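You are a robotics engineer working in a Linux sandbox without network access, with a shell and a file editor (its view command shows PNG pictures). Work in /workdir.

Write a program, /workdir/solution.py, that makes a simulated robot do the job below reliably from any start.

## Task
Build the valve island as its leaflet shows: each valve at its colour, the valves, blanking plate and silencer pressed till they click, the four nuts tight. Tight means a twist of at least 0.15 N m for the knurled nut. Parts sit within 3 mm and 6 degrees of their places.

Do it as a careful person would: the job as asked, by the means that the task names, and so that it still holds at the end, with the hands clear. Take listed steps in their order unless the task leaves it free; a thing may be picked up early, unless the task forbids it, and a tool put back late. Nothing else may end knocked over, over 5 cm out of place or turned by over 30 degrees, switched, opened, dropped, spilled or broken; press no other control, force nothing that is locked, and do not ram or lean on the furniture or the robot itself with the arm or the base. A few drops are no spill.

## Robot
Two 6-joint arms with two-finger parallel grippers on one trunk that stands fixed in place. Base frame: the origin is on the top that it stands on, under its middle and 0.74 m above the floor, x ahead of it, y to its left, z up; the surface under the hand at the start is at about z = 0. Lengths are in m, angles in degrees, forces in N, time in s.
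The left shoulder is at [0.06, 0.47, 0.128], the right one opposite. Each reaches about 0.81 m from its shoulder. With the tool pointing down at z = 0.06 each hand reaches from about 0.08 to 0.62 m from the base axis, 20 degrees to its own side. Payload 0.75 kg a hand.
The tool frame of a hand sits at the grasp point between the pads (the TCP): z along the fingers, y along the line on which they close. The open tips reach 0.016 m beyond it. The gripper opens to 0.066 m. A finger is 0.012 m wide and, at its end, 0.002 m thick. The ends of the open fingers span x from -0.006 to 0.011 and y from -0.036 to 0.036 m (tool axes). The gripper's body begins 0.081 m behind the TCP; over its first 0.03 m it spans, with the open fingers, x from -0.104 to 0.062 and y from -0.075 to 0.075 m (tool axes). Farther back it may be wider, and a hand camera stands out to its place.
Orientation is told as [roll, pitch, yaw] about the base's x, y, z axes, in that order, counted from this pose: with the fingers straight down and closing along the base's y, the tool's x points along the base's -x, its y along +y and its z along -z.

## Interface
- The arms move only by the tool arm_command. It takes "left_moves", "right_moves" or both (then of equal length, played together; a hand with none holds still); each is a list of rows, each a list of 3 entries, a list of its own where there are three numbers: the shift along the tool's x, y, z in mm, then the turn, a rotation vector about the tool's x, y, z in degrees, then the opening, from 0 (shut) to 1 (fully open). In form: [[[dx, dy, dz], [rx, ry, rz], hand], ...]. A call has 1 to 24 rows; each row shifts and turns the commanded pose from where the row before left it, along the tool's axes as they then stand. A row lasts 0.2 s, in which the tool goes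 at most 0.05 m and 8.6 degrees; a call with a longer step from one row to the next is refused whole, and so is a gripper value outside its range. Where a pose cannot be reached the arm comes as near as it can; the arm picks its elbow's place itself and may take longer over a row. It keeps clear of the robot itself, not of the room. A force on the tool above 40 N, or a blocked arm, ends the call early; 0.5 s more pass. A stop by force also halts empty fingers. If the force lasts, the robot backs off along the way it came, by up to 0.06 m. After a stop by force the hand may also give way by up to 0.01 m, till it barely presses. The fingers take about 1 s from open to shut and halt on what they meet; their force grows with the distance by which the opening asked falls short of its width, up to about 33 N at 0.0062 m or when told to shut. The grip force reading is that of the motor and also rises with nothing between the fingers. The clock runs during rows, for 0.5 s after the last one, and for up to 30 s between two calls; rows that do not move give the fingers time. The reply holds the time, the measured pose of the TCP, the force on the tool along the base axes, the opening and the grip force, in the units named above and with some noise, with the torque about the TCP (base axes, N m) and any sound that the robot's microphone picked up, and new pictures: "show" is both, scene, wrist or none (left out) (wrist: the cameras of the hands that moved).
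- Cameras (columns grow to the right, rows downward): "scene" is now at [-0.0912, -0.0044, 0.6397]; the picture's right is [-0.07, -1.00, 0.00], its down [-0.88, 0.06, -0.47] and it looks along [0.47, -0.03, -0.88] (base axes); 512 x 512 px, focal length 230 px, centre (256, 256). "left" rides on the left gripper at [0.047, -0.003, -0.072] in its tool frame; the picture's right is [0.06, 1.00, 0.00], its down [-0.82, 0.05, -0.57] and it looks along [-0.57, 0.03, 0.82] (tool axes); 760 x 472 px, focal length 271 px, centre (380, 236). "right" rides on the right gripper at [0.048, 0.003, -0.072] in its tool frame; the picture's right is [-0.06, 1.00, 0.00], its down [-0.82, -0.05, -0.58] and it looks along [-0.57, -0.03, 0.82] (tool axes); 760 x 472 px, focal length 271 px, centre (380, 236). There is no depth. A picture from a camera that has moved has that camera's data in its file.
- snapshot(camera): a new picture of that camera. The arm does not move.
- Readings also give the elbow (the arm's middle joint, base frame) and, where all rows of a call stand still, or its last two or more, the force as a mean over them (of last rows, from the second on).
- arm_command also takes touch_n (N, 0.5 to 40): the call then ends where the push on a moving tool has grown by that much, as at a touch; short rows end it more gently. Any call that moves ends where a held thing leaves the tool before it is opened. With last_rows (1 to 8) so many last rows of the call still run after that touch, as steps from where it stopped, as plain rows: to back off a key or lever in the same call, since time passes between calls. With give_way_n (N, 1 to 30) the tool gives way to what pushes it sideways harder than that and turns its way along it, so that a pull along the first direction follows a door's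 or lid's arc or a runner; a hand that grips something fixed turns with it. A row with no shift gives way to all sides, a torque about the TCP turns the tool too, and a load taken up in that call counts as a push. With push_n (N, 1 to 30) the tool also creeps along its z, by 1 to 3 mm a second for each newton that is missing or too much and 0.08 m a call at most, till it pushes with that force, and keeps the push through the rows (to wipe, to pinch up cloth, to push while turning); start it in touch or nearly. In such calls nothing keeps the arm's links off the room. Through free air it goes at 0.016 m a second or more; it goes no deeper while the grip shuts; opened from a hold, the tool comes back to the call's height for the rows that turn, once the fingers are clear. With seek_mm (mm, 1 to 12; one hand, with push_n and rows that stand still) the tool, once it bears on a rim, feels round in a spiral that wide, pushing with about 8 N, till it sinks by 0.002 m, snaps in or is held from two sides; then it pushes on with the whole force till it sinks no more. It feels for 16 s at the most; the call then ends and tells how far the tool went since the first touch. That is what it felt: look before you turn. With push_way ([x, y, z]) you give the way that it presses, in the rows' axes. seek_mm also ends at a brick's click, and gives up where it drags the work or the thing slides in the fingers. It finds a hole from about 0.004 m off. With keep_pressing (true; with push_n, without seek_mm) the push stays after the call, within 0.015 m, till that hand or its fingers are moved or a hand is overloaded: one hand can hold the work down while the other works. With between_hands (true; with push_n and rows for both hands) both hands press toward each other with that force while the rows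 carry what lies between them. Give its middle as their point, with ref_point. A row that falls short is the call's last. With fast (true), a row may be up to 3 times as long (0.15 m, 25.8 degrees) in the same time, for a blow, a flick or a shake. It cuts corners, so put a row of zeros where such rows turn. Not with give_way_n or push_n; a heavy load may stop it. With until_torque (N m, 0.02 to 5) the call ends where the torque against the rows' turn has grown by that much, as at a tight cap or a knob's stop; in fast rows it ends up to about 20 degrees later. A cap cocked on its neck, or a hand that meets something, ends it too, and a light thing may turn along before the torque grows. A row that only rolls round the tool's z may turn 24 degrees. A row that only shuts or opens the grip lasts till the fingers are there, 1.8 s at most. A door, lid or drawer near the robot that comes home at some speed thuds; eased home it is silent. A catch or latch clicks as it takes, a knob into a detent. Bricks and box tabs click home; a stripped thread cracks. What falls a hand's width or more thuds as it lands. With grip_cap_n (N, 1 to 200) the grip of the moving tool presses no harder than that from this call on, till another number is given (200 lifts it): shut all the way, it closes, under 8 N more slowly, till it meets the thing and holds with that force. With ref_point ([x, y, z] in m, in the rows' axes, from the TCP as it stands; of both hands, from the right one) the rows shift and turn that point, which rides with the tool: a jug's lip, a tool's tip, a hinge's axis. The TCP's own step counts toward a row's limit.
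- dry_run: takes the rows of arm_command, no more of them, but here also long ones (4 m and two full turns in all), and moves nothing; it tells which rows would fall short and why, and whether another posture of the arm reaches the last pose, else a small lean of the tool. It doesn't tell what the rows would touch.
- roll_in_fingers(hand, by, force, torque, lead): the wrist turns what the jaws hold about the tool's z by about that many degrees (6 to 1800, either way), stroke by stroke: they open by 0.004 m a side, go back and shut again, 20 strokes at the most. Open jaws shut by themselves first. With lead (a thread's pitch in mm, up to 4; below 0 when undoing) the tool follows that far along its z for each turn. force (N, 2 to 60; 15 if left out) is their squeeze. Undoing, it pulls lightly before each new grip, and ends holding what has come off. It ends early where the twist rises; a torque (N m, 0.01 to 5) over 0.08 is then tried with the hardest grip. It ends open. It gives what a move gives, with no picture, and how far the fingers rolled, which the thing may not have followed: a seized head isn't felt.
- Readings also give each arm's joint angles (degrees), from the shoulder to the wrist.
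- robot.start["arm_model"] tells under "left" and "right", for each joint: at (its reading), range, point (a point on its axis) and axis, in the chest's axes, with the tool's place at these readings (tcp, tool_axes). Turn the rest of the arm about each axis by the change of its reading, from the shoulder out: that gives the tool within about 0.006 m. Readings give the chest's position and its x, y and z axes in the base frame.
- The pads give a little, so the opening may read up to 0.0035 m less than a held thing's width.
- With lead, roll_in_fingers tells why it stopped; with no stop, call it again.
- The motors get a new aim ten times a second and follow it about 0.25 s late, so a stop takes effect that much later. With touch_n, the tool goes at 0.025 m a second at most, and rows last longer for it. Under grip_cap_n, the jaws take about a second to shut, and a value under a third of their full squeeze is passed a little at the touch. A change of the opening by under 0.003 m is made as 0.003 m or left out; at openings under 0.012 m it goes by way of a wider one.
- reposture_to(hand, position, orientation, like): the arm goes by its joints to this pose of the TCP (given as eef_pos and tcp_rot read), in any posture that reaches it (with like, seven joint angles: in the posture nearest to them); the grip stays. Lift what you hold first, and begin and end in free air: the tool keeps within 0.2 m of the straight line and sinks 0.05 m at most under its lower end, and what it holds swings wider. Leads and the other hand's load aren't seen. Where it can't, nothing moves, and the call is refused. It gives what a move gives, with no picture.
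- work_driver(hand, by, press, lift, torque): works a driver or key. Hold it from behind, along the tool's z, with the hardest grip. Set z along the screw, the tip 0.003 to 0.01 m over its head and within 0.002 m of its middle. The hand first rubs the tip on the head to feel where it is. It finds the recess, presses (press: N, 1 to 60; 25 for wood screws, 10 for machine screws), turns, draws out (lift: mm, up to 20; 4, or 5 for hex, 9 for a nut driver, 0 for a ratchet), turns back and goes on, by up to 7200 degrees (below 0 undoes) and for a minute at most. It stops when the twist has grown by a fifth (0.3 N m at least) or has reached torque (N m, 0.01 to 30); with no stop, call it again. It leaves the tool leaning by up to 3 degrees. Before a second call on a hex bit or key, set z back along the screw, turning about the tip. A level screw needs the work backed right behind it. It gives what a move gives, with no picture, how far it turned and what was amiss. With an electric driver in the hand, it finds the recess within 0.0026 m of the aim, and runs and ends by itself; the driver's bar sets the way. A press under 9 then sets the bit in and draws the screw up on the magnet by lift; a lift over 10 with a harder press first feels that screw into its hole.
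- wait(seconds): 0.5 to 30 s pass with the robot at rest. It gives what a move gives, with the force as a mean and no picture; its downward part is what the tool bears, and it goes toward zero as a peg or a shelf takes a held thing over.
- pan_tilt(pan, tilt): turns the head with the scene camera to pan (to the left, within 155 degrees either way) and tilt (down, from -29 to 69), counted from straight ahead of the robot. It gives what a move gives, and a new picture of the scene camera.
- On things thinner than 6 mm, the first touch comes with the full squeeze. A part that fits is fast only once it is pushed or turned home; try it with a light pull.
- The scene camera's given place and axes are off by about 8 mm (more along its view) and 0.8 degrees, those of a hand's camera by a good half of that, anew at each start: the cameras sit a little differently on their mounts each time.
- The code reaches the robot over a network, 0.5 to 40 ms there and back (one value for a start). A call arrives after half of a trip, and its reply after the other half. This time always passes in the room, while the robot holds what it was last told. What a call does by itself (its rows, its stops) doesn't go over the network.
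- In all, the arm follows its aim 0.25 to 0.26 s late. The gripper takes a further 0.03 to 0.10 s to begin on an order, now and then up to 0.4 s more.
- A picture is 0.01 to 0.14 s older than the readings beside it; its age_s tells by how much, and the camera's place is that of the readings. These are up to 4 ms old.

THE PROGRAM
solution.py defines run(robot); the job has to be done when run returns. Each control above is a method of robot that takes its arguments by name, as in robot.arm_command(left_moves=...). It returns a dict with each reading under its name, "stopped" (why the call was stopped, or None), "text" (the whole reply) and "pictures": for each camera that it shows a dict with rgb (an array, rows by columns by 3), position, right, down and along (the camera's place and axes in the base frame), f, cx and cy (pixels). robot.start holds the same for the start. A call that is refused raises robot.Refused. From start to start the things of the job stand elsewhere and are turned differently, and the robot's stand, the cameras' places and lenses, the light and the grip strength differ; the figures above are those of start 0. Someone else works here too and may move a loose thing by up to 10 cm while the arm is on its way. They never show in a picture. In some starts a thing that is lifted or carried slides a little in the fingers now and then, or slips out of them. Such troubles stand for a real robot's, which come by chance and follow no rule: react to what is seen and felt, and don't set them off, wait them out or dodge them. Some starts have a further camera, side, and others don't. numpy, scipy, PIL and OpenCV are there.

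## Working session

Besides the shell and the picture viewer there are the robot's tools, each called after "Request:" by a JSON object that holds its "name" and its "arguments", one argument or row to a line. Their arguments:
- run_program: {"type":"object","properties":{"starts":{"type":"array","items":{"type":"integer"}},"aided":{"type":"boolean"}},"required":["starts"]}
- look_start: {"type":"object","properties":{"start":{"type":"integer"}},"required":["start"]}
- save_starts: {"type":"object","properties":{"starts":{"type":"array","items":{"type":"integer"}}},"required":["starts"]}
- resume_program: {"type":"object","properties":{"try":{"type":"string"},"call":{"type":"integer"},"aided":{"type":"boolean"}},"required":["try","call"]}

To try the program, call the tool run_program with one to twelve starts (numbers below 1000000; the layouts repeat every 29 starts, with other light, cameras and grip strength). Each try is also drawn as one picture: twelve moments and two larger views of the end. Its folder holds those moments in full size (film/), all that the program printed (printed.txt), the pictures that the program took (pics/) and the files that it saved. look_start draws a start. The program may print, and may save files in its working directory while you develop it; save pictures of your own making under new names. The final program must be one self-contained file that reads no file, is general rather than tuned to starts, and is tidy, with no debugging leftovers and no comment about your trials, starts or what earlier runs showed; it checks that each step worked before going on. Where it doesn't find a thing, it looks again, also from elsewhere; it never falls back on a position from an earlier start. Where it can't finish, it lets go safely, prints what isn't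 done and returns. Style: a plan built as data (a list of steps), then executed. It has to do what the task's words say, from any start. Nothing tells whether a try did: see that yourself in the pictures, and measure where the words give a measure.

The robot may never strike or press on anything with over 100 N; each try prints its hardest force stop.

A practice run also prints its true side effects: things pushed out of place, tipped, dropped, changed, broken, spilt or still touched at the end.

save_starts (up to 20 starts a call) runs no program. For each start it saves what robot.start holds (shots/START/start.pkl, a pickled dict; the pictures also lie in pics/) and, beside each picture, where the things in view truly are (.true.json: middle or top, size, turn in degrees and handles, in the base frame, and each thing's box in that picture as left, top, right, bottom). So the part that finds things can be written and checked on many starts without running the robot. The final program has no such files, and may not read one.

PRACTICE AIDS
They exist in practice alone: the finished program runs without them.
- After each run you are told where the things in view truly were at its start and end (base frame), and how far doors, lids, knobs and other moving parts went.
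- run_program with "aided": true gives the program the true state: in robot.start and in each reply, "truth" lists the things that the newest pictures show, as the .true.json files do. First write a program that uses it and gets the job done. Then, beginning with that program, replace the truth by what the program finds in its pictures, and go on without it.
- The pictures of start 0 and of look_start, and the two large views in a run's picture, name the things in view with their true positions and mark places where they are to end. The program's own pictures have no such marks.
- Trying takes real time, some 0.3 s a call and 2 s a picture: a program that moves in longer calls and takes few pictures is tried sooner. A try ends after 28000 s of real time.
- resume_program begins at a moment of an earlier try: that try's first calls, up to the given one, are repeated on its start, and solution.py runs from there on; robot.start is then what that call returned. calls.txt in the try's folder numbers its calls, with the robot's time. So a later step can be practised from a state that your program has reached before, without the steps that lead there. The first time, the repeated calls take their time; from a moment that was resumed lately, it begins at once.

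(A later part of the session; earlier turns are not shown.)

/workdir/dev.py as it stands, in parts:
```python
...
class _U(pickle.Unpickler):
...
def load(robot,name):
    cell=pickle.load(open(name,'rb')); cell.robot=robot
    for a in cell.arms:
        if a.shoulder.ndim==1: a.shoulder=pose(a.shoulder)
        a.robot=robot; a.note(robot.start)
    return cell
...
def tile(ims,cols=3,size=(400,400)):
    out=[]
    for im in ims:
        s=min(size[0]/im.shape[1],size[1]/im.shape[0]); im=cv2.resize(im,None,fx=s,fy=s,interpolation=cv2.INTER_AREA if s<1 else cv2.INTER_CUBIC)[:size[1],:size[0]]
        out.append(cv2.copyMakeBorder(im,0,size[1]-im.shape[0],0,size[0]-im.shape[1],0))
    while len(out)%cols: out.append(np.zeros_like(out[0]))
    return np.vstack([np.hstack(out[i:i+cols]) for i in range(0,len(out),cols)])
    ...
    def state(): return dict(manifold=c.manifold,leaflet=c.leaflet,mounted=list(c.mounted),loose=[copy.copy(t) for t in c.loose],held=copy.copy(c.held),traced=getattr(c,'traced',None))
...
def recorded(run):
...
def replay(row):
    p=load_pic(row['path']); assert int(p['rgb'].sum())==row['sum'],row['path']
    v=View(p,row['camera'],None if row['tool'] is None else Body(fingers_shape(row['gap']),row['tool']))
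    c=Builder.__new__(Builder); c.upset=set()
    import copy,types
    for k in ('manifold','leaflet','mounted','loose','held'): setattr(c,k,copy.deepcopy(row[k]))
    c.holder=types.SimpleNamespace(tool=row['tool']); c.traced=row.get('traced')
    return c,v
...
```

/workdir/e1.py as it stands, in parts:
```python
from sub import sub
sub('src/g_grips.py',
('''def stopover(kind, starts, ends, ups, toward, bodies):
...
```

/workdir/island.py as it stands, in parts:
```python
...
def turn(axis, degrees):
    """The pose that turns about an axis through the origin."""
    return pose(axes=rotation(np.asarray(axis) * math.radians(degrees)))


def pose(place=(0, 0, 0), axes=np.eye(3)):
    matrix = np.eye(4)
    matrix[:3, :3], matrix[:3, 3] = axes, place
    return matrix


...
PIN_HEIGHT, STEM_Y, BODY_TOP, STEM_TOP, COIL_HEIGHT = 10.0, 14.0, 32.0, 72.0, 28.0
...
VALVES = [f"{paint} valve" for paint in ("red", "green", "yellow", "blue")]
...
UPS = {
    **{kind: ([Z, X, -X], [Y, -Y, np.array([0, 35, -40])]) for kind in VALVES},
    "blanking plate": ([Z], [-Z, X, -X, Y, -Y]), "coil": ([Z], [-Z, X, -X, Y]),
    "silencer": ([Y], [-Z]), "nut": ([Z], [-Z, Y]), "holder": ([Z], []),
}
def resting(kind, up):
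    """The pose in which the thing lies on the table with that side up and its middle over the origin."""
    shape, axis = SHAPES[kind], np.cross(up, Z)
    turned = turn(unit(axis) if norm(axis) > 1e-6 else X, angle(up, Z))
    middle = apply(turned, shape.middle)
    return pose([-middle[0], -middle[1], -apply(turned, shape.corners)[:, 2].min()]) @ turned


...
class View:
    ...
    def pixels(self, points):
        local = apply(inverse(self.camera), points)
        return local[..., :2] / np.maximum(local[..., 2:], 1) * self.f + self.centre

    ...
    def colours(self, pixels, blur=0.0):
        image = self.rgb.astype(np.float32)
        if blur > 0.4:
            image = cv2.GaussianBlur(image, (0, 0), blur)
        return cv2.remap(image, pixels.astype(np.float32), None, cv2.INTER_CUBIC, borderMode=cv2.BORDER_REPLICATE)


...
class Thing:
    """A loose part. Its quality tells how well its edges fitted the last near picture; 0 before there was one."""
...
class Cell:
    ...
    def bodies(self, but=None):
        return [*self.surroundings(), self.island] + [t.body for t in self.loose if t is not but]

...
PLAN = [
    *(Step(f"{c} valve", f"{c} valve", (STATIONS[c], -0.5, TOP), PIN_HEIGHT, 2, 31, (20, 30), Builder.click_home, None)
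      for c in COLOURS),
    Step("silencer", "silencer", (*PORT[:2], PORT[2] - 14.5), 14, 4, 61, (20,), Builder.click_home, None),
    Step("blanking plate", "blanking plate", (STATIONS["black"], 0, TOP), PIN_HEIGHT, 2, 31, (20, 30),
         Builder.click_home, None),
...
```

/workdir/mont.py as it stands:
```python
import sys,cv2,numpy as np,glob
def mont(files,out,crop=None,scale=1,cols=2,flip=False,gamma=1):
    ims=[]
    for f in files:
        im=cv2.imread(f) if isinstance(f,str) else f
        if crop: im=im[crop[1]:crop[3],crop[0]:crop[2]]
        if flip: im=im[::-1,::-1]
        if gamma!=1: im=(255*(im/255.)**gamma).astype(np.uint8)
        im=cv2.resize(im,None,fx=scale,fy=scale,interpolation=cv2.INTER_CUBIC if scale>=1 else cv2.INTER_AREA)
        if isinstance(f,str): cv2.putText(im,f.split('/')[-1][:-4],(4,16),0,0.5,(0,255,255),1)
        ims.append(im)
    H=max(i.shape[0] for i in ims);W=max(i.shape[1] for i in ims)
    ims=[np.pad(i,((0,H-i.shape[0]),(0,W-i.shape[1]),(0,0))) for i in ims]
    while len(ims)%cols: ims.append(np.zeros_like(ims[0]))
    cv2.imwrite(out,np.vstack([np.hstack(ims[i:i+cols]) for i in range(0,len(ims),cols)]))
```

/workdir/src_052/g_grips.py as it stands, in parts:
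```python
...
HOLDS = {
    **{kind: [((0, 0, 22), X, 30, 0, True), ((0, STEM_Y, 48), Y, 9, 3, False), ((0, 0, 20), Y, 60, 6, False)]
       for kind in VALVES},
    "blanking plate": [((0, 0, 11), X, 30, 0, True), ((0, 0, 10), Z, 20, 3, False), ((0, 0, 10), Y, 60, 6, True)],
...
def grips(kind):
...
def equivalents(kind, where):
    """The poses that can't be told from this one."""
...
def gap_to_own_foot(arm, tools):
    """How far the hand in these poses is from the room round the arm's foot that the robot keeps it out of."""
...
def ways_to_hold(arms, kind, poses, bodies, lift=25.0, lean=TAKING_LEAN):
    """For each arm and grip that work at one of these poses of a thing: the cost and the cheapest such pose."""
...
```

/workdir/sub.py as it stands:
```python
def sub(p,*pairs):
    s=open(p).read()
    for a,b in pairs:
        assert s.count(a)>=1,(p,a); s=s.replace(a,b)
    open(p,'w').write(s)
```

Request:
{"name": "run_program", "arguments": {
  "starts": [77,78,80,82,83,84]
}}

```text
start 77: the program ran to its end; ended at 1814 s after 1132 calls; force stops 0; side effects: none; picture: runs/053_start77/film.png
truly, at the start (base frame, m): valve manifold middle [0.322, -0.091, 0.025], turned -90.0 degrees; solenoid coil middle [0.146, -0.185, 0.014], turned 60.0 degrees; solenoid coil middle [0.35, -0.343, 0.014], turned 66.0 degrees; solenoid coil middle [0.196, -0.121, 0.014], turned 27.0 degrees; solenoid coil middle [0.226, -0.436, 0.014], turned 42.0 degrees; red valve middle [0.103, 0.14, 0.015], turned -64.0 degrees; knurled nut middle [0.449, 0.057, 0.007], turned 155.0 degrees; green valve middle [0.21, 0.106, 0.015], turned -68.0 degrees; knurled nut middle [0.303, 0.103, 0.007], turned 20.0 degrees; yellow valve middle [0.196,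 0.294, 0.015], turned 133.0 degrees; knurled nut middle [0.263, 0.317, 0.007], turned -67.0 degrees; blue valve middle [0.38, 0.131, 0.036], turned -69.0 degrees; knurled nut middle [0.368, 0.295, 0.007], turned 161.0 degrees; silencer middle [0.465, -0.386, 0.009], turned -76.0 degrees; blanking plate middle [0.43, -0.126, 0.01], turned 81.0 degrees; push fittings carton middle [0.687, 0.275, 0.025], turned -93.0 degrees
truly, at the end (base frame, m): valve manifold middle [0.322, -0.091, 0.025], turned -90.0 degrees; solenoid coil middle [0.345, -0.035, 0.08], turned -93.0 degrees; solenoid coil middle [0.345, 0.014, 0.08], turned -90.0 degrees; solenoid coil middle [0.345, -0.082, 0.08], turned -91.0 degrees; solenoid coil middle [0.345, -0.13, 0.08], turned -90.0 degrees; red valve middle [0.325, 0.014, 0.07], turned -90.0 degrees; knurled nut middle [0.339, -0.13, 0.101], turned 60.0 degrees; green valve middle [0.325, -0.034, 0.07], turned -90.0 degrees; knurled nut middle [0.339, -0.082, 0.101], turned 76.0 degrees; yellow valve middle [0.325, -0.082, 0.07], turned -90.0 degrees; knurled nut middle [0.339, 0.014, 0.101], turned -148.0 degrees; blue valve middle [0.325, -0.13, 0.07], turned -90.0 degrees; knurled nut middle [0.339, -0.034, 0.101], turned -73.0 degrees; silencer middle [0.333, -0.228, 0.063], turned 1.0 degrees; blanking plate middle [0.325, -0.178, 0.044], turned -90.0 degrees; silencer holder middle [0.38, -0.405, 0.009], turned -90.0 degrees
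yellow coil: the fingers don't hold the coil as they should

start 78: the program ran to its end; ended at 1468 s after 862 calls; force stops 0; side effects: none; picture: runs/053_start78/film.png
truly, at the start (base frame, m): valve manifold middle [0.278, 0.11, 0.025], turned -12.0 degrees; solenoid coil middle [0.247, -0.04, 0.014], turned 160.0 degrees; solenoid coil middle [0.095, -0.008, 0.014], turned 69.0 degrees; solenoid coil middle [0.52, -0.405, 0.014], turned 137.0 degrees; solenoid coil middle [0.344, -0.176, 0.014], turned -28.0 degrees; red valve middle [0.325, 0.402, 0.015], turned 151.0 degrees; knurled nut middle [0.379, 0.23, 0.007], turned -83.0 degrees; green valve middle [0.3, 0.236, 0.036], turned -112.0 degrees; knurled nut middle [0.44, 0.312, 0.007], turned 59.0 degrees; yellow valve middle [0.204, 0.556, 0.015], turned 159.0 degrees; knurled nut middle [0.547, 0.342, 0.007], turned -164.0 degrees; blue valve middle [0.209, 0.334, 0.036], turned -89.0 degrees; knurled nut middle [0.325, 0.527, 0.007], turned 0.0 degrees; silencer middle [0.306, -0.358, 0.009], turned -128.0 degrees; blanking plate middle [0.522, -0.285, 0.01], turned -70.0 degrees; silencer holder middle [0.38, -0.305, 0.009], turned -90.0 degrees
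truly, at the end (base frame, m): valve manifold middle [0.278, 0.11, 0.025], turned -12.0 degrees; solenoid coil middle [0.227, 0.144, 0.08], turned -12.0 degrees; solenoid coil middle [0.18, 0.155, 0.08], turned -12.0 degrees; solenoid coil middle [0.32, 0.125, 0.08], turned -12.0 degrees; solenoid coil middle [0.344, -0.176, 0.014], turned -28.0 degrees; red valve middle [0.176, 0.135, 0.07], turned -12.0 degrees; knurled nut middle [0.379, 0.23, 0.007], turned -83.0 degrees; green valve middle [0.223, 0.125, 0.07], turned -12.0 degrees; knurled nut middle [0.226, 0.138, 0.101], turned 51.0 degrees; yellow valve middle [0.204, 0.556, 0.015], turned 159.0 degrees; knurled nut middle [0.32, 0.119, 0.101], turned 168.0 degrees; blue valve middle [0.317, 0.105, 0.07], turned -12.0 degrees; knurled nut middle [0.179, 0.148, 0.101], turned -10.0 degrees; silencer middle [0.414, 0.093, 0.063], turned -65.0 degrees; blanking plate middle [0.364, 0.095, 0.044], turned -13.0 degrees; silencer holder middle [0.38, -0.305, 0.009], turned -90.0 degrees
yellow valve: the left arm didn't get where it was sent
yellow valve: the left arm didn't get where it was sent
yellow valve: the left arm didn't get where it was sent
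yellow valve: the left arm didn't get where it was sent
yellow valve: the left arm didn't get where it was sent
yellow valve: the left arm didn't get where it was sent
Not done: yellow valve
Not done: yellow coil
Not done: yellow nut

start 80: the program ran to its end; ended at 1648 s after 1067 calls; force stops 0; side effects: none; picture: runs/053_start80/film.png
truly, at the start (base frame, m): valve manifold middle [0.214, 0.016, 0.025], turned -90.0 degrees; solenoid coil middle [0.124, 0.002, 0.014], turned 109.0 degrees; solenoid coil middle [0.117, -0.216, 0.014], turned 145.0 degrees; solenoid coil middle [0.308, -0.112, 0.014], turned -57.0 degrees; solenoid coil middle [0.203, -0.28, 0.014], turned 5.0 degrees; red valve middle [0.227, 0.344, 0.015], turned -162.0 degrees; knurled nut middle [0.298, 0.184, 0.007], turned 165.0 degrees; green valve middle [0.1, 0.206, 0.015], turned 17.0 degrees; knurled nut middle [0.28, 0.255, 0.007], turned -115.0 degrees; yellow valve middle [0.304, 0.515, 0.015], turned 139.0 degrees; knurled nut middle [0.207, 0.236, 0.007], turned -3.0 degrees; blue valve middle [0.016, 0.302, 0.015], turned 90.0 degrees; knurled nut middle [0.386, 0.295, 0.007], turned -180.0 degrees; silencer middle [0.238, -0.421, 0.009], turned 148.0 degrees; blanking plate middle [0.285, -0.237, 0.01], turned -67.0 degrees; valve island leaflet middle [0.518, 0.028, 0.133], turned -95.0 degrees
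truly, at the end (base frame, m): valve manifold middle [0.214, 0.016, 0.025], turned -90.0 degrees; solenoid coil middle [0.237, 0.121, 0.08], turned -91.0 degrees; solenoid coil middle [0.237, 0.025, 0.08], turned -90.0 degrees; solenoid coil middle [0.237, -0.023, 0.08], turned -92.0 degrees; solenoid coil middle [0.237, 0.074, 0.08], turned -91.0 degrees; red valve middle [0.217, 0.122, 0.07], turned -90.0 degrees; knurled nut middle [0.231, -0.022, 0.101], turned 91.0 degrees; green valve middle [0.217, 0.074, 0.07], turned -89.0 degrees; knurled nut middle [0.231, 0.074, 0.101], turned 160.0 degrees; yellow valve middle [0.217, 0.026, 0.07], turned -90.0 degrees; knurled nut middle [0.231, 0.122, 0.101], turned -104.0 degrees; blue valve middle [0.217, -0.022, 0.07], turned -90.0 degrees; knurled nut middle [0.231, 0.026, 0.101], turned 95.0 degrees; silencer middle [0.225, -0.12, 0.063], turned -15.0 degrees; blanking plate middle [0.217, -0.07, 0.044], turned -90.0 degrees; silencer holder middle [0.28, -0.305, 0.009], turned -90.0 degrees

start 82: the program ran to its end; ended at 1716 s after 1103 calls; force stops 0; side effects: none; picture: runs/053_start82/film.png
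truly, at the start (base frame, m): valve manifold middle [0.22, 0.097, 0.025], turned -136.0 degrees; solenoid coil middle [0.447, -0.294, 0.014], turned -172.0 degrees; solenoid coil middle [0.317, -0.251, 0.014], turned -60.0 degrees; solenoid coil middle [0.354, -0.398, 0.014], turned -137.0 degrees; solenoid coil middle [0.242, -0.115, 0.014], turned -20.0 degrees; red valve middle [0.24, 0.478, 0.015], turned -66.0 degrees; knurled nut middle [0.334, 0.364, 0.007], turned 115.0 degrees; green valve middle [0.177, 0.279, 0.036], turned -81.0 degrees; knurled nut middle [0.404, 0.25, 0.007], turned 80.0 degrees; yellow valve middle [0.339, 0.449, 0.015], turned 47.0 degrees; knurled nut middle [0.44, 0.373, 0.007], turned -86.0 degrees; blue valve middle [0.203, 0.33, 0.036], turned -92.0 degrees; knurled nut middle [0.449, 0.479, 0.007], turned 173.0 degrees; silencer middle [0.377, -0.322, 0.009], turned -87.0 degrees; blanking plate middle [0.354, -0.166, 0.01], turned 53.0 degrees; silencer holder middle [0.38, -0.255, 0.009], turned -90.0 degrees
truly, at the end (base frame, m): valve manifold middle [0.22, 0.097, 0.025], turned -136.0 degrees; solenoid coil middle [0.208, 0.054, 0.08], turned -137.0 degrees; solenoid coil middle [0.277, 0.121, 0.08], turned -136.0 degrees; solenoid coil middle [0.243, 0.088, 0.08], turned -136.0 degrees; solenoid coil middle [0.311, 0.154, 0.08], turned -136.0 degrees; red valve middle [0.298, 0.169, 0.07], turned -135.0 degrees; knurled nut middle [0.307, 0.159, 0.101], turned 22.0 degrees; green valve middle [0.263, 0.135, 0.07], turned -135.0 degrees; knurled nut middle [0.238, 0.092, 0.101], turned -22.0 degrees; yellow valve middle [0.229, 0.102, 0.07], turned -137.0 degrees; knurled nut middle [0.204, 0.058, 0.101], turned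 151.0 degrees; blue valve middle [0.194, 0.068, 0.07], turned -135.0 degrees; knurled nut middle [0.273, 0.125, 0.101], turned 72.0 degrees; silencer middle [0.13, -0.006, 0.063], turned -46.0 degrees; blanking plate middle [0.16, 0.035, 0.044], turned -136.0 degrees; silencer holder middle [0.38, -0.255, 0.009], turned -90.0 degrees
yellow coil: the right arm was stopped in row 6 (right hand): the held thing left the tool; the commanded pose is now the measured one

start 83: the program ran to its end; ended at 1579 s after 1099 calls; force stops 0; side effects: none; picture: runs/053_start83/film.png
truly, at the start (base frame, m): valve manifold middle [0.247, 0.003, 0.025], turned 170.0 degrees; solenoid coil middle [0.215, -0.333, 0.014], turned 97.0 degrees; solenoid coil middle [0.236, -0.165, 0.014], turned -6.0 degrees; solenoid coil middle [0.316, -0.31, 0.014], turned 45.0 degrees; solenoid coil middle [0.436, -0.535, 0.014], turned 155.0 degrees; red valve middle [0.201, 0.299, 0.036], turned -95.0 degrees; knurled nut middle [0.422, 0.163, 0.007], turned -171.0 degrees; green valve middle [0.283, 0.135, 0.015], turned -156.0 degrees; knurled nut middle [0.196, 0.102, 0.007], turned -86.0 degrees; yellow valve middle [0.248, 0.399, 0.015], turned 109.0 degrees; knurled nut middle [0.284, 0.291, 0.007], turned -106.0 degrees; blue valve middle [0.099, 0.245, 0.015], turned -152.0 degrees; knurled nut middle [0.399, 0.232, 0.007], turned 0.0 degrees; silencer middle [0.481, -0.446, 0.009], turned -8.0 degrees; blanking plate middle [0.398, -0.26, 0.01], turned 96.0 degrees; valve island leaflet middle [0.58, -0.028, 0.133], turned -82.0 degrees
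truly, at the end (base frame, m): valve manifold middle [0.247, 0.003, 0.025], turned 170.0 degrees; solenoid coil middle [0.252, -0.022, 0.08], turned 169.0 degrees; solenoid coil middle [0.3, -0.03, 0.08], turned 169.0 degrees; solenoid coil middle [0.347, -0.038, 0.08], turned 170.0 degrees; solenoid coil middle [0.205, -0.014, 0.08], turned 170.0 degrees; red valve middle [0.35, -0.018, 0.07], turned 170.0 degrees; knurled nut middle [0.206, -0.007, 0.101], turned -123.0 degrees; green valve middle [0.303, -0.01, 0.07], turned 170.0 degrees; knurled nut middle [0.348, -0.032, 0.101], turned 178.0 degrees; yellow valve middle [0.256, -0.002, 0.07], turned 171.0 degrees; knurled nut middle [0.3, -0.024, 0.101], turned 81.0 degrees; blue valve middle [0.208, 0.006, 0.07], turned 170.0 degrees; knurled nut middle [0.253, -0.016, 0.101], turned 177.0 degrees; silencer middle [0.11, 0.015, 0.063], turned -94.0 degrees; blanking plate middle [0.161, 0.014, 0.044], turned 170.0 degrees; silencer holder middle [0.33, -0.405, 0.009], turned -90.0 degrees

start 84: the program ran to its end; ended at 1692 s after 1101 calls; force stops 0; side effects: none; picture: runs/053_start84/film.png
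truly, at the start (base frame, m): valve manifold middle [0.169, -0.124, 0.025], turned -108.0 degrees; solenoid coil middle [0.385, -0.075, 0.014], turned -123.0 degrees; solenoid coil middle [0.371, -0.22, 0.014], turned -147.0 degrees; solenoid coil middle [0.288, -0.448, 0.014], turned 131.0 degrees; solenoid coil middle [0.435, -0.58, 0.014], turned -101.0 degrees; red valve middle [0.212, 0.247, 0.015], turned -160.0 degrees; knurled nut middle [0.373, -0.002, 0.007], turned 148.0 degrees; green valve middle [0.178, 0.127, 0.015], turned -170.0 degrees; knurled nut middle [0.395, 0.181, 0.007], turned 9.0 degrees; yellow valve middle [0.089, 0.275, 0.015], turned -114.0 degrees; knurled nut middle [0.477, 0.189, 0.007], turned 85.0 degrees; blue valve middle [0.292, 0.165, 0.036], turned -106.0 degrees; knurled nut middle [0.383, 0.349, 0.007], turned -23.0 degrees; silencer middle [0.559, -0.333, 0.009], turned -75.0 degrees; blanking plate middle [0.406, -0.305, 0.01], turned -38.0 degrees; silencer holder middle [0.38, -0.405, 0.009], turned -90.0 degrees
truly, at the end (base frame, m): valve manifold middle [0.169, -0.125, 0.025], turned -108.0 degrees; solenoid coil middle [0.194, -0.123, 0.08], turned -108.0 degrees; solenoid coil middle [0.179, -0.168, 0.08], turned -108.0 degrees; solenoid coil middle [0.209, -0.077, 0.08], turned -108.0 degrees; solenoid coil middle [0.223, -0.031, 0.08], turned -108.0 degrees; red valve middle [0.204, -0.025, 0.07], turned -108.0 degrees; knurled nut middle [0.203, -0.075, 0.101], turned 23.0 degrees; green valve middle [0.19, -0.071, 0.07], turned -108.0 degrees; knurled nut middle [0.188, -0.121, 0.101], turned 3.0 degrees; yellow valve middle [0.175, -0.116, 0.07], turned -107.0 degrees; knurled nut middle [0.218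, -0.029, 0.101], turned -5.0 degrees; blue valve middle [0.16, -0.162, 0.07], turned -108.0 degrees; knurled nut middle [0.174, -0.166, 0.101], turned -119.0 degrees; silencer middle [0.138, -0.258, 0.063], turned -2.0 degrees; blanking plate middle [0.146, -0.208, 0.044], turned -108.0 degrees; silencer holder middle [0.38, -0.405, 0.009], turned -90.0 degrees
yellow valve: the left arm has no clear way
```

```bash
cd /workdir && ls runs/053_start78 && grep -n -i "refus\|short\|stopped" runs/053_start78/calls.txt | head -20; sed -n 195,260p runs/053_start78/calls.txt | cut -c1-150
```

```text
calls.txt
film
film.png
pics
printed.txt
solution.py
195 438.9 s arm_command
196 441.0 s arm_command
197 441.0 s snapshot
198 442.6 s arm_command
199 443.4 s reposture_to
200 444.1 s reposture_to
201 445.4 s arm_command
202 446.9 s arm_command
203 448.0 s arm_command
204 449.1 s arm_command
205 454.5 s arm_command
206 455.4 s arm_command
207 455.4 s snapshot
208 478.4 s arm_command
209 479.5 s arm_command
210 479.5 s snapshot
211 488.5 s arm_command
212 491.6 s arm_command
213 491.6 s snapshot
214 493.2 s arm_command
215 493.9 s reposture_to
216 494.6 s reposture_to
217 496.3 s arm_command
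218 497.9 s arm_command
219 499.0 s arm_command
220 500.1 s arm_command
221 504.0 s arm_command
222 504.1 s snapshot
223 520.2 s arm_command
224 520.2 s snapshot
225 528.4 s arm_command
226 529.3 s arm_command
227 529.3 s snapshot
228 533.6 s arm_command
229 533.6 s snapshot
230 534.9 s arm_command
231 535.6 s reposture_to
232 536.4 s reposture_to
233 537.2 s reposture_to
234 537.9 s reposture_to
235 539.5 s arm_command
236 539.5 s snapshot
237 541.3 s arm_command
238 545.5 s arm_command
239 545.5 s snapshot
240 546.9 s arm_command
241 546.9 s snapshot
242 547.9 s reposture_to
243 548.7 s reposture_to
244 549.5 s reposture_to
245 550.2 s reposture_to
246 551.0 s reposture_to
247 551.7 s reposture_to
248 552.6 s arm_command
249 553.5 s arm_command
250 554.5 s arm_command
251 555.2 s reposture_to
252 556.9 s arm_command
253 557.7 s reposture_to
254 559.6 s arm_command
255 560.4 s reposture_to
256 562.4 s arm_command
257 564.7 s arm_command
258 569.7 s arm_command
259 571.8 s arm_command
260 571.8 s snapshot
```

View /workdir/runs/053_start78/film.png

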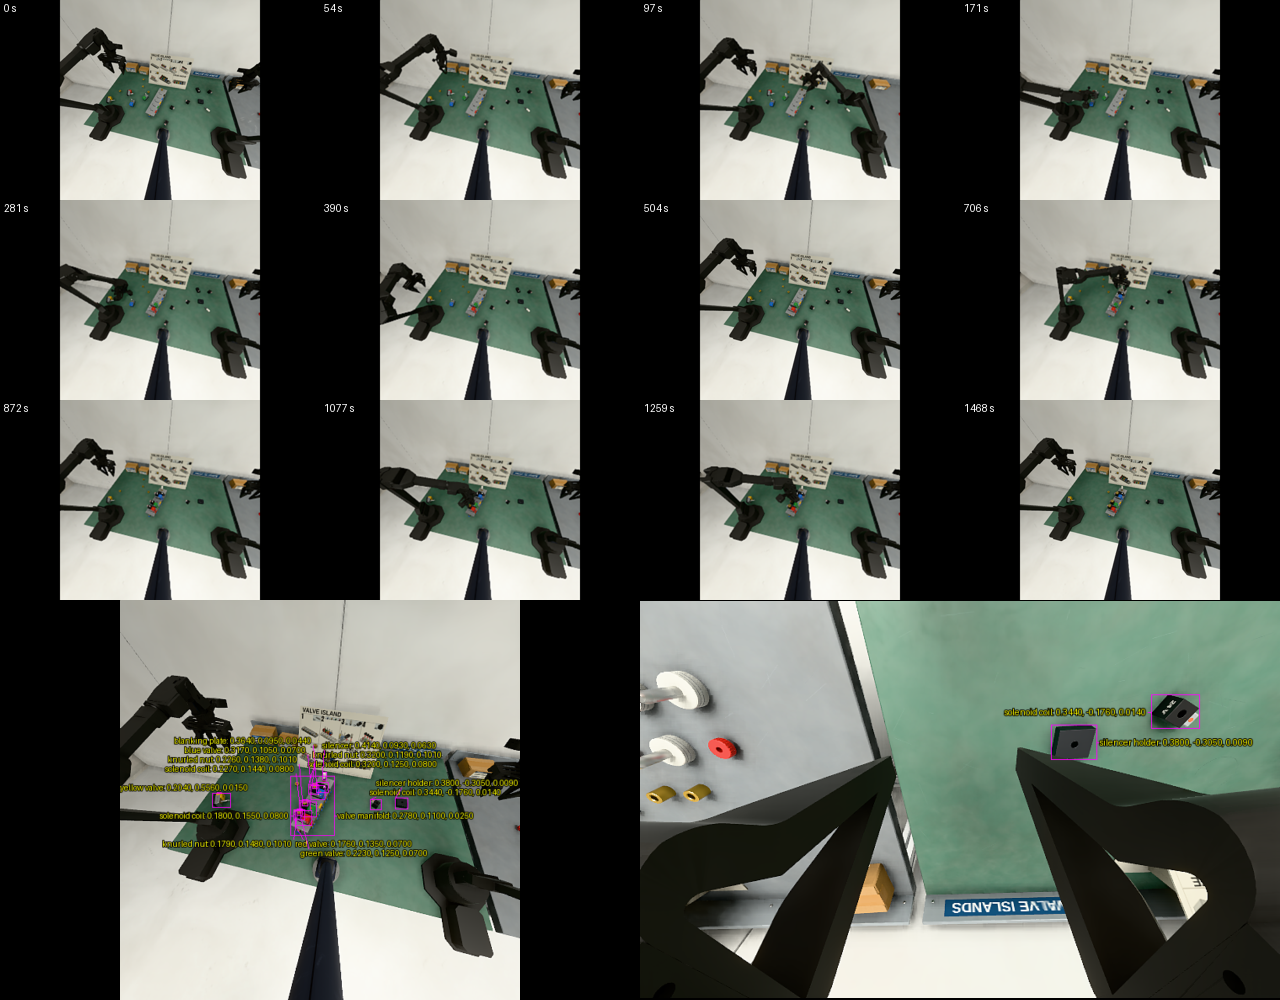

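```bash
cd /workdir && cat > solution.py <<'E'
import sys; sys.path.insert(0,'/workdir')
from dev import *
del I.PLAN[3:]
del I.PLAN[:2]
E
cat show.sh; cat last.py
```

```text
# usage: show.sh RUN [from pattern] [lines]
python3 - "$@" <<'P'
import sys,re
run=sys.argv[1]; pat=sys.argv[2] if len(sys.argv)>2 else ''; n=int(sys.argv[3]) if len(sys.argv)>3 else 10**6
out=[]; view=''; on=not pat
for l in open(f'/workdir/runs/{run}/out.txt'):
    l=l.rstrip()
    if l.startswith('#view'): view='#'+l.split()[1]+' '; continue
    if pat and pat in l: on=True
    if not on or re.match(r'\s+miss|\s+sank|\s+lowered|gauge|   push',l): continue
    l=re.sub(r'np.float\d+','',l); l=re.sub(r' +',' ',l).replace('time_s: ','').replace('; the commanded pose is now the measured one','').replace(' (the readings are from after the stop)','')
    l=re.sub(r'(-?\d+\.\d\d*)(?=[ \],])',lambda m:m.group(1),l).replace('[ ','[').replace(' ]',']')
    l=re.sub(r'\[([-\d. ]+)\]',lambda m:'['+' '.join(('%.1f'%float(x)).replace('-0.0','0').replace('.0','') for x in m.group(1).split())+']',l)
    if re.match(r' (held|island|slid|rel)',l) and out and re.match(r'#',out[-1]) and not view: out[-1]+=l; continue
    if l.startswith(' stroke') and out and out[-1].startswith(' strokes'): out[-1]+=' '+'/'.join(l.split()[1:3]); continue
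    if l.startswith(' stroke'): l=' strokes '+'/'.join(l.split()[1:3])
    out.append((view+l.strip() if view else l)[:230]); view=''
print('\n'.join(out[:n]))
P
from dev import *
run=sys.argv[1]; rows=recorded('runs/'+run); idx=[int(a) for a in sys.argv[2:]]; ims=[]
for i in idx:
    c,v=replay(rows[i]); bodies=[t.body for t in c.loose]+[c.island]
    if c.held: bodies.append(Body(c.held.body.shape,rows[i]['tool']@c.held.pose))
    im=np.ascontiguousarray((255*(v.rgb[...,::-1]/255.)**.75).astype(np.uint8)); im=cv2.resize(im,None,fx=2,fy=2,interpolation=cv2.INTER_CUBIC)
    for b in bodies:
        e=visible_edges(v,b,[o for o in bodies if o is not b])
        for p in v.pixels(apply(b.pose,e.points)): cv2.circle(im,tuple(np.round(p*2+.5).astype(int)),1,(255,0,255),-1)
    if rows[i]['side']!='scene': im=im[:900,260:1260]
    cv2.putText(im,str(i%len(rows)),(5,30),0,1,(0,255,255),2); ims.append(im)
n=len(ims); cv2.imwrite('v/a.png',tile(ims,min(n,3),(660,600) if n>2 else (800,720)))
```

Request:
{"name": "run_program", "arguments": {
  "starts": [78]
}}

```text
start 78: the program ran to its end; ended at 388 s after 142 calls; force stops 0; side effects: none; picture: runs/054_start78/film.png
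truly, at the start (base frame, m): valve manifold middle [0.278, 0.11, 0.025], turned -12.0 degrees; solenoid coil middle [0.247, -0.04, 0.014], turned 160.0 degrees; solenoid coil middle [0.095, -0.008, 0.014], turned 69.0 degrees; solenoid coil middle [0.52, -0.405, 0.014], turned 137.0 degrees; solenoid coil middle [0.344, -0.176, 0.014], turned -28.0 degrees; red valve middle [0.325, 0.402, 0.015], turned 151.0 degrees; knurled nut middle [0.379, 0.23, 0.007], turned -83.0 degrees; green valve middle [0.3, 0.236, 0.036], turned -112.0 degrees; knurled nut middle [0.44, 0.312, 0.007], turned 59.0 degrees; yellow valve middle [0.204, 0.556, 0.015], turned 159.0 degrees; knurled nut middle [0.547, 0.342, 0.007], turned -164.0 degrees; blue valve middle [0.209, 0.334, 0.036], turned -89.0 degrees; knurled nut middle [0.325, 0.527, 0.007], turned 0.0 degrees; silencer middle [0.306, -0.358, 0.009], turned -128.0 degrees; blanking plate middle [0.522, -0.285, 0.01], turned -70.0 degrees; silencer holder middle [0.38, -0.305, 0.009], turned -90.0 degrees
truly, at the end (base frame, m): valve manifold middle [0.278, 0.11, 0.025], turned -12.0 degrees; solenoid coil middle [0.247, -0.04, 0.014], turned 160.0 degrees; solenoid coil middle [0.095, -0.008, 0.014], turned 69.0 degrees; solenoid coil middle [0.52, -0.405, 0.014], turned 137.0 degrees; solenoid coil middle [0.344, -0.176, 0.014], turned -28.0 degrees; red valve middle [0.325, 0.402, 0.015], turned 151.0 degrees; green valve middle [0.3, 0.236, 0.036], turned -112.0 degrees; yellow valve middle [0.204, 0.556, 0.015], turned 159.0 degrees; blue valve middle [0.209, 0.334, 0.036], turned -89.0 degrees; knurled nut middle [0.325, 0.527, 0.007], turned 0.0 degrees; silencer middle [0.306, -0.358, 0.009], turned -128.0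 degrees; blanking plate middle [0.522, -0.285, 0.01], turned -70.0 degrees; silencer holder middle [0.38, -0.305, 0.009], turned -90.0 degrees; pad middle [0.28, -0.83, 0.031], turned -90.0 degrees
yellow valve: the left arm didn't get where it was sent
yellow valve: the left arm didn't get where it was sent
yellow valve: the left arm didn't get where it was sent
yellow valve: the left arm didn't get where it was sent
yellow valve: the left arm didn't get where it was sent
yellow valve: the left arm didn't get where it was sent
Not done: yellow valve
```

```bash
cd /workdir && grep -v "^gauge\|^#view" runs/054_start78/out.txt | cut -c1-260 | head -90
```

```text
   manifold 0.17 0.05 [247. -75.]
   manifold 0.91 0.95 [283. 120.]
misses [1.1 1.9 1.6 1.9 1.6 0.5 4.1 1.5 1.9 2.4 1.5 2.4 3.6 1.5 2.1 0.7 1.3 3.2 1.4 1.8] [(array([-0.65, -0.05,  0.1 ,  1.45,  0.67, -0.64]), array([ 45.6,  -5.1, -72.7])), (array([ 0.41,  0.02, -0.45, -1.66,  2.21, -0.76]), array([ 45.7,   4.8, -71.1]))]
MARK ready 133.0
STEP yellow valve
   identify [206. 559.   0.] yellow valve [201. 555.  15.] [1.   8.92] 0.89
move yellow valve [201. 555.  15.] left 146.0 9 lean 45 [ 95. 275.   0.]
      short [  9.98 -16.56  16.9 ] [204.52 516.74  38.19]
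TROUBLE yellow valve the left arm didn't get where it was sent
   manifold 0.94 0.97 [279. 112.]
   identify [205. 558.   0.] yellow valve [201. 555.  15.] [1.   8.53] 0.76
   identify [240. 590.   0.] green valve [209. 581.  36.] [0.   6.62] 0.18
move yellow valve [201. 555.  15.] left 145.9 9 lean 45 [ 95. 275.   0.]
      short [  8.58 -19.55  18.89] [204.3  517.47  38.69]
TROUBLE yellow valve the left arm didn't get where it was sent
   manifold 0.94 0.97 [279. 112.]
   identify [ 261. -598.    0.] blanking plate [ 281. -595.   10.] [1.   7.49] 0.7
   identify [206. 559.   0.] yellow valve [201. 555.  15.] [1.   8.79] 0.86
move yellow valve [201. 555.  15.] left 153.9 9 lean 45 [120. 275.   0.]
      short [  9.89 -19.09  18.55] [204.12 516.88  38.14]
TROUBLE yellow valve the left arm didn't get where it was sent
   manifold 0.94 0.97 [279. 112.]
   identify [206. 559.   0.] yellow valve [200. 555.  15.] [1.   8.94] 0.88
move yellow valve [200. 555.  15.] left 154.6 9 lean 47 [120. 275.   0.]
      short [  9.29 -16.35  15.87] [204.18 517.41  38.05]
TROUBLE yellow valve the left arm didn't get where it was sent
   manifold 0.94 0.97 [279. 112.]
   identify [206. 559.   0.] yellow valve [201. 555.  15.] [1.   8.67] 0.81
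move yellow valve [201. 555.  15.] left 177.9 9 lean 45 [ 95. 275.   0.]
      short [  9.62 -19.51  18.93] [204.55 517.52  38.75]
TROUBLE yellow valve the left arm didn't get where it was sent
   manifold 0.94 0.97 [279. 112.]
   identify [205. 558.   0.] yellow valve [201. 555.  15.] [1.   8.71] 0.72
   identify [348. 658.   0.] yellow valve [303. 674.  15.] [0.  8.4] 0.06
move yellow valve [201. 555.  15.] left 178.6 9 lean 45 [ 95. 275.   0.]
      short [  9.86 -15.35  16.1 ] [204.66 516.83  38.1 ]
TROUBLE yellow valve the left arm didn't get where it was sent
   manifold 0.94 0.97 [279. 112.]
MARK yellow_valve 388.5
```

```bash
cd /workdir && cat t85.py; cat t72.py | head -40; grep -n "view" runs/054_start78/out.txt | sed -n 22,34p; ls shots | wc -l
```

```text
from t72 import *
I.log=lambda *a:0
def chain_of(c,name):
    step=STEP[name]; out=[]
    for i in range(6):
        thing,way=c.next_move(step)
        if not way: return out+['NONE']
        lean=lambda w: round(angle(-(w@way.grip.pose)[:3,2],Z))
        out.append('%s%d/%d'%(way.arm.side[0],way.grip.width,lean(way.start))+('' if way.stop is None else '>%d'%lean(way.stop)+str((way.stop[2,:3]).round().astype(int)).replace(' ','')))
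        if way.stop is None: return out
        thing.pose=way.stop
    return out+['LOOP']
if __name__=='__main__':
  rng=np.random.default_rng(int(sys.argv[1]))
  for run in sys.argv[2:]:
    c=state(run,30)
    for name in ('green valve','silencer','blanking plate','green coil','green nut'):
        s=STEP[name]; c.mounted=PLAN[:PLAN.index(s)]
        for up in UPS[s.kind][0][1:]+UPS[s.kind][1]:
            while True:
                t=Thing(s.kind,pose([rng.uniform(100,480),rng.uniform(-450,450),0])@turn(Z,rng.uniform(0,360))@resting(s.kind,up),1)
                c.loose=[]; P=apply(t.pose,t.body.shape.corners)
                if clearance(np.c_[P,np.zeros(len(P))],c.bodies(),np.inf)>3: break
            c.loose=[t]; m=t.middle.round()[:2]; gap=clearance(np.c_[P,np.zeros(len(P))],c.bodies(but=t),np.inf); t0=time.time(); r=chain_of(c,name)
            print(run[-2:],s.kind,unit(up*1.).round(1),m,round(gap),' '.join(r),'%.0fs'%(time.time()-t0),flush=True)
from dev import *
def state(run,i):
    c=offline(f'runs/{run}/ready.pkl'); c.__class__=Builder; r=recorded('runs/'+run)[i]
    c.mounted=r['mounted']; c.loose=r['loose']; c.manifold=r['manifold']
    for a in c.arms: a.failures=[]
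    return c
def sim(c,name):
    step=STEP[name]
    for i in range(5):
        t0=time.time(); thing,way=c.next_move(step)
        if not way: print('none'); break
        lean=lambda w: round(angle(-(w@way.grip.pose)[:3,2],Z))
        print(thing.middle.round(),way.arm.side,way.grip.width,lean(way.start),round(way.cost,1),None if way.stop is None else (way.stop[:3,3].round(),lean(way.stop)),round(time.time()-t0,1))
        if way.stop is None: break
        thing.pose=way.stop
if __name__=='__main__':
    sim(state('045_start11',44),'yellow valve'); print()
    sim(state('045_start12',121),'blue coil'); print()
    sim(state('045_start12',73),'red coil')
    c=state('045_start12',121); c.mounted=PLAN[:13]; c.loose=[Thing('nut',pose([466,63,0]),1)]; sim(c,'blue nut')
45:#view 21 scene
48:#view 22 left
51:#view 23 left
54:#view 24 scene
56:#view 25 left
60:#view 26 left
63:#view 27 scene
65:#view 28 right
67:#view 29 left
70:#view 30 left
73:#view 31 scene
75:#view 32 left
78:#view 33 left
29
```

```bash
cd /workdir && python - <<'E'
import glob,json,numpy as np,collections
d=collections.defaultdict(list); seen=set()
for f in glob.glob('shots/*/pics/*scene.true.json'):
    n=int(f.split('/')[1])%29
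    if n in seen: continue
    seen.add(n)
    j=json.load(open(f)); L=j if isinstance(j,list) else j.get('things') or j.get('truth')
    for t in L:
        c=np.array(t.get('centre',[0,0,0]))*1000
        if any(k in t['name'] for k in('valve','coil','nut','silencer','blanking')) and 'leaflet' not in t['name'] and 'holder' not in t['name']:
            k=t['name'].split()[-1]
            d[k].append((round(min(np.hypot(c[0]-60,c[1]-470),np.hypot(c[0]-60,c[1]+470))),round(np.hypot(c[0]+15,c[1])),round(c[0]),round(c[1]),n))
print(len(seen))
for k,v in d.items():
    print(k,len(v),'foot',sorted(a[0] for a in v)[:6],'far',sorted(a[0] for a in v)[-3:],'post',sorted(a[1] for a in v)[:4],'x',min(a[2] for a in v),max(a[2] for a in v),'y',min(a[3] for a in v),max(a[3] for a in v))
E
```

```text
29
manifold 29 foot [284, 363, 383, 389, 395, 405] far [525, 526, 541] post [184, 222, 230, 237] x 145 384 y -215 110
coil 116 foot [145, 146, 151, 153, 153, 164] far [523, 535, 545] post [110, 139, 177, 189] x 54 520 y -586 14
valve 116 foot [165, 166, 168, 169, 174, 174] far [509, 531, 540] post [138, 161, 164, 176] x 16 421 y -16 556
nut 114 foot [227, 245, 249, 252, 254, 271] far [603, 606, 608] post [230, 234, 287, 306] x 172 573 y -32 527
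silencer 29 foot [185, 217, 218, 219, 227, 266] far [431, 504, 517] post [400, 414, 437, 464] x 230 559 y -486 -204
plate 29 foot [199, 258, 292, 292, 300, 303] far [498, 505, 511] post [300, 309, 378, 382] x 202 522 y -418 -88
```

```bash
cd /workdir && python - <<'E'
from sub import sub
sub('src/g_grips.py',('''    **{kind: [((0, 0, 22), X, 30, 0, True), ((0, STEM_Y, 48), Y, 9, 3, False), ((0, 0, 20), Y, 60, 6, False)]
       for kind in VALVES},''','''    **{kind: [((0, 0, 22), X, 30, 0, True), ((0, STEM_Y, 48), Y, 9, 3, False), ((0, 0, 20), Y, 60, 6, False),
              ((0, -14, 20.5), Z, 41, 6, False)] for kind in VALVES},'''))
E
sh build.sh; cat > t87.py <<'E'
from t85 import *
c=state('054_start78',22); c.mounted=[]
def best(kind,where):
    t=Thing(kind,where,1); c.loose=[t]
    ways=ways_to_hold(c.arms,kind,equivalents(kind,where),c.bodies(but=t))
    if not ways: return None
    k=min(ways,key=lambda k:ways[k][0]); g=grips(kind)[k[1]]
    return g.width,float(gap_to_own_foot(k[0],ways[k][1]@g.pose))
kind=sys.argv[1]; sy=1 if kind in VALVES+['nut'] else -1
for up in UPS[kind][0][:2]:
  for r in map(int,sys.argv[2].split(',')):
    for b in (30,-40,-100):
        p=np.array([60+r*np.cos(np.radians(b)),sy*(470+r*np.sin(np.radians(b))),0])
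        res=[best(kind,pose(p)@turn(Z,yaw)@resting(kind,up)) for yaw in range(0,360,30)]
        print(up,r,b,' '.join('  NONE' if x is None else '%2d/%3d'%x for x in res),flush=True)
E
python t87.py "red valve" 150,165,185 & python t87.py coil 130,145,165 > /tmp/c.txt; wait; cat /tmp/c.txt
```

```text
[0. 0. 1.] 150 30  9/ 26  9/ 34  9/ 17 30/ 13 30/ 22 30/ 14  9/ 17  9/ 28  9/ 26 30/ 13 30/ 22 30/ 14
[0. 0. 1.] 150 -40  9/  9  9/ -3 30/ 22 30/ 15  9/ 24  9/ 30  9/ 14  9/ 11 30/ 22 30/ 15  9/ 20  9/ 31
[0. 0. 1.] 150 -100 30/ 21 30/ 15  9/ 19  9/ 23  9/ 14 30/ 21 30/ 22 30/ 15  9/ 20  9/ 26 30/  9 30/ 21
[0. 0. 1.] 165 30  9/ 26  9/ 36  9/ 22 30/ 27 30/ 29 30/ 28 30/ 14  9/ 36  9/ 27 30/ 27 30/ 29 30/ 28
[0. 0. 1.] 165 -40  9/ 23 30/ 11 30/ 29 30/ 18  9/ 38  9/ 35  9/ 22 30/ 11 30/ 29 30/ 18  9/ 30  9/ 46
[0. 0. 1.] 165 -100 30/ 29 30/ 17  9/ 29  9/ 34  9/ 22 30/ 11 30/ 29 30/ 18  9/ 30  9/ 36  9/ 15 30/ 11
[0. 0. 1.] 185 30 30/ 21  9/ 42 30/ 21 30/ 25 30/ 19 30/ 25 30/ 21  9/ 41 30/ 21 30/ 25 30/ 19 30/ 27
[0. 0. 1.] 185 -40 30/ 14 30/ 21 30/ 19 30/ 21 30/ 13  9/ 43 30/ 14 30/ 21 30/ 19 30/ 21 30/ 13  9/ 40
[0. 0. 1.] 185 -100 30/ 19 30/ 20 30/ 12  9/ 43 30/ 14 30/ 21 30/ 19 30/ 20 30/ 12  9/ 40 30/ 14 30/ 21
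[1. 0. 0.] 150 30 60/ 26 60/ 25 60/ 25 41/ 30 41/ 24 41/ 31  9/ 29  9/ 45  9/ 28  9/ 19 41/ 12 60/ 13
[1. 0. 0.] 150 -40 60/ 19 41/ 28 41/ 22 41/ 13  9/ 36  9/ 43  9/ 20  9/ 18 41/ 17 60/ 23 60/ 24 60/ 24
[1. 0. 0.] 150 -100 41/ 21  9/ 12  9/ 36  9/ 42  9/ 19  9/ 18 41/ 13 60/ 23 60/ 24 60/ 24 60/ 18 41/ 27
[1. 0. 0.] 165 30 60/ 15 60/ 11 60/ 15 41/ 22 41/ 11  9/ 15  9/ 43  9/ 58  9/ 42  9/ 20 41/ 16 41/ 18
[1. 0. 0.] 165 -40 60/ 15 41/ 16 41/ 33  9/ 12  9/ 50  9/ 58  9/ 34  9/ 11 41/ 18 60/ 22 60/ 12 60/ 11
[1. 0. 0.] 165 -100 41/ 32  9/ 12  9/ 50  9/ 57  9/ 34  9/ 11 41/ 18 60/ 22 60/ 12 60/ 11 60/ 15 41/ 19
[1. 0. 0.] 185 30 60/ 32 60/ 27 60/ 32 60/ 19 41/ 26  9/ 20  9/ 44  9/ 76  9/ 53  9/ 39  9/ 17 60/ 19
[1. 0. 0.] 185 -40 60/ 34 41/ 23 41/ 23  9/ 31  9/ 69  9/ 77  9/ 54  9/ 30  9/ 10 60/ 26 60/ 28 60/ 27
[1. 0. 0.] 185 -100 41/ 23  9/ 31  9/ 69  9/ 77  9/ 53  9/ 30  9/ 10 60/ 26 60/ 28 60/ 27 60/ 34 41/ 22
[0. 0. 1.] 130 30 40/  1   NONE   NONE 28/  7 28/ -3   NONE 40/  1   NONE   NONE   NONE   NONE   NONE
[0. 0. 1.] 130 -40   NONE 40/ 11   NONE   NONE 28/ 17   NONE   NONE 40/ 11   NONE   NONE   NONE   NONE
[0. 0. 1.] 130 -100 28/  5 28/  0 40/ -3 40/  9 40/  5 28/  1 28/ 13 28/ 11 28/ -3 40/  9 40/  5 28/ -3
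[0. 0. 1.] 145 30 40/ 16 28/ 14 28/ 17 28/ 14 28/  7 40/ 14 40/ 16 28/ 11 28/ 13 28/ 10 28/  0 40/ 14
[0. 0. 1.] 145 -40 40/ 11 40/ 26 28/  0 28/ 16 28/ 16 28/ 17 40/ 10 40/ 26   NONE   NONE 28/ 20   NONE
[0. 0. 1.] 145 -100 28/ 13 28/ 10 40/ 10 40/ 13 40/ 14 28/ 15 28/ 16 28/ 17 28/ 10 40/ 13 40/ 14 28/  5
[0. 0. 1.] 165 30 28/ 19 28/ 31 28/ 29 28/ 31 28/ 18 40/ 24 40/ 27 28/ 22 28/ 21 28/ 21 40/ 26 40/ 24
[0. 0. 1.] 165 -40 40/ 18 40/ 24 40/ 24 28/ 23 28/ 29 28/ 29 28/ 13 40/ 24 40/ 25 28/ 12 28/ 21 28/ 22
[0. 0. 1.] 165 -100 28/ 21 28/ 21 28/ 18 40/ 23 40/ 24 28/ 23 28/ 28 28/ 29 28/ 13 40/ 23 40/ 24 28/ 12
```

```bash
cd /workdir && cat > t88.py <<'E'
from dev import *
rows=recorded('runs/054_start78'); ims=[]
for i,cy,z in ((27,470,20),(27,-470,20),(29,470,20),(30,470,20),(28,-470,5),(25,470,20)):
    c,v=replay(rows[i]); t=np.arange(-200,260,1.0)
    g=np.stack([*np.meshgrid(cy-t+30,60-t+60),np.full((460,460),z)],-1)[...,[1,0,2]]
    im=(255*(np.clip(v.colours(v.pixels(g)),0,255)/255)**.55).astype(np.uint8)[...,::-1].copy()
    px=lambda x,y:(int(cy+30+200-y),int(120+200-x))
    cv2.circle(im,px(60,cy),108,(0,255,255),1); cv2.rectangle(im,px(160,cy+100),px(-150,cy-100),(255,0,255),1); cv2.rectangle(im,px(135,cy+75),px(-15,cy-75),(255,255,0),1)
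    ims.append(im)
cv2.imwrite('v/a.png',tile(ims,3,(460,460)))
E
python t88.py; python last.py 054_start78 28 && cp v/a.png v/b.png; python t88.py
```

```text
(no output)
```

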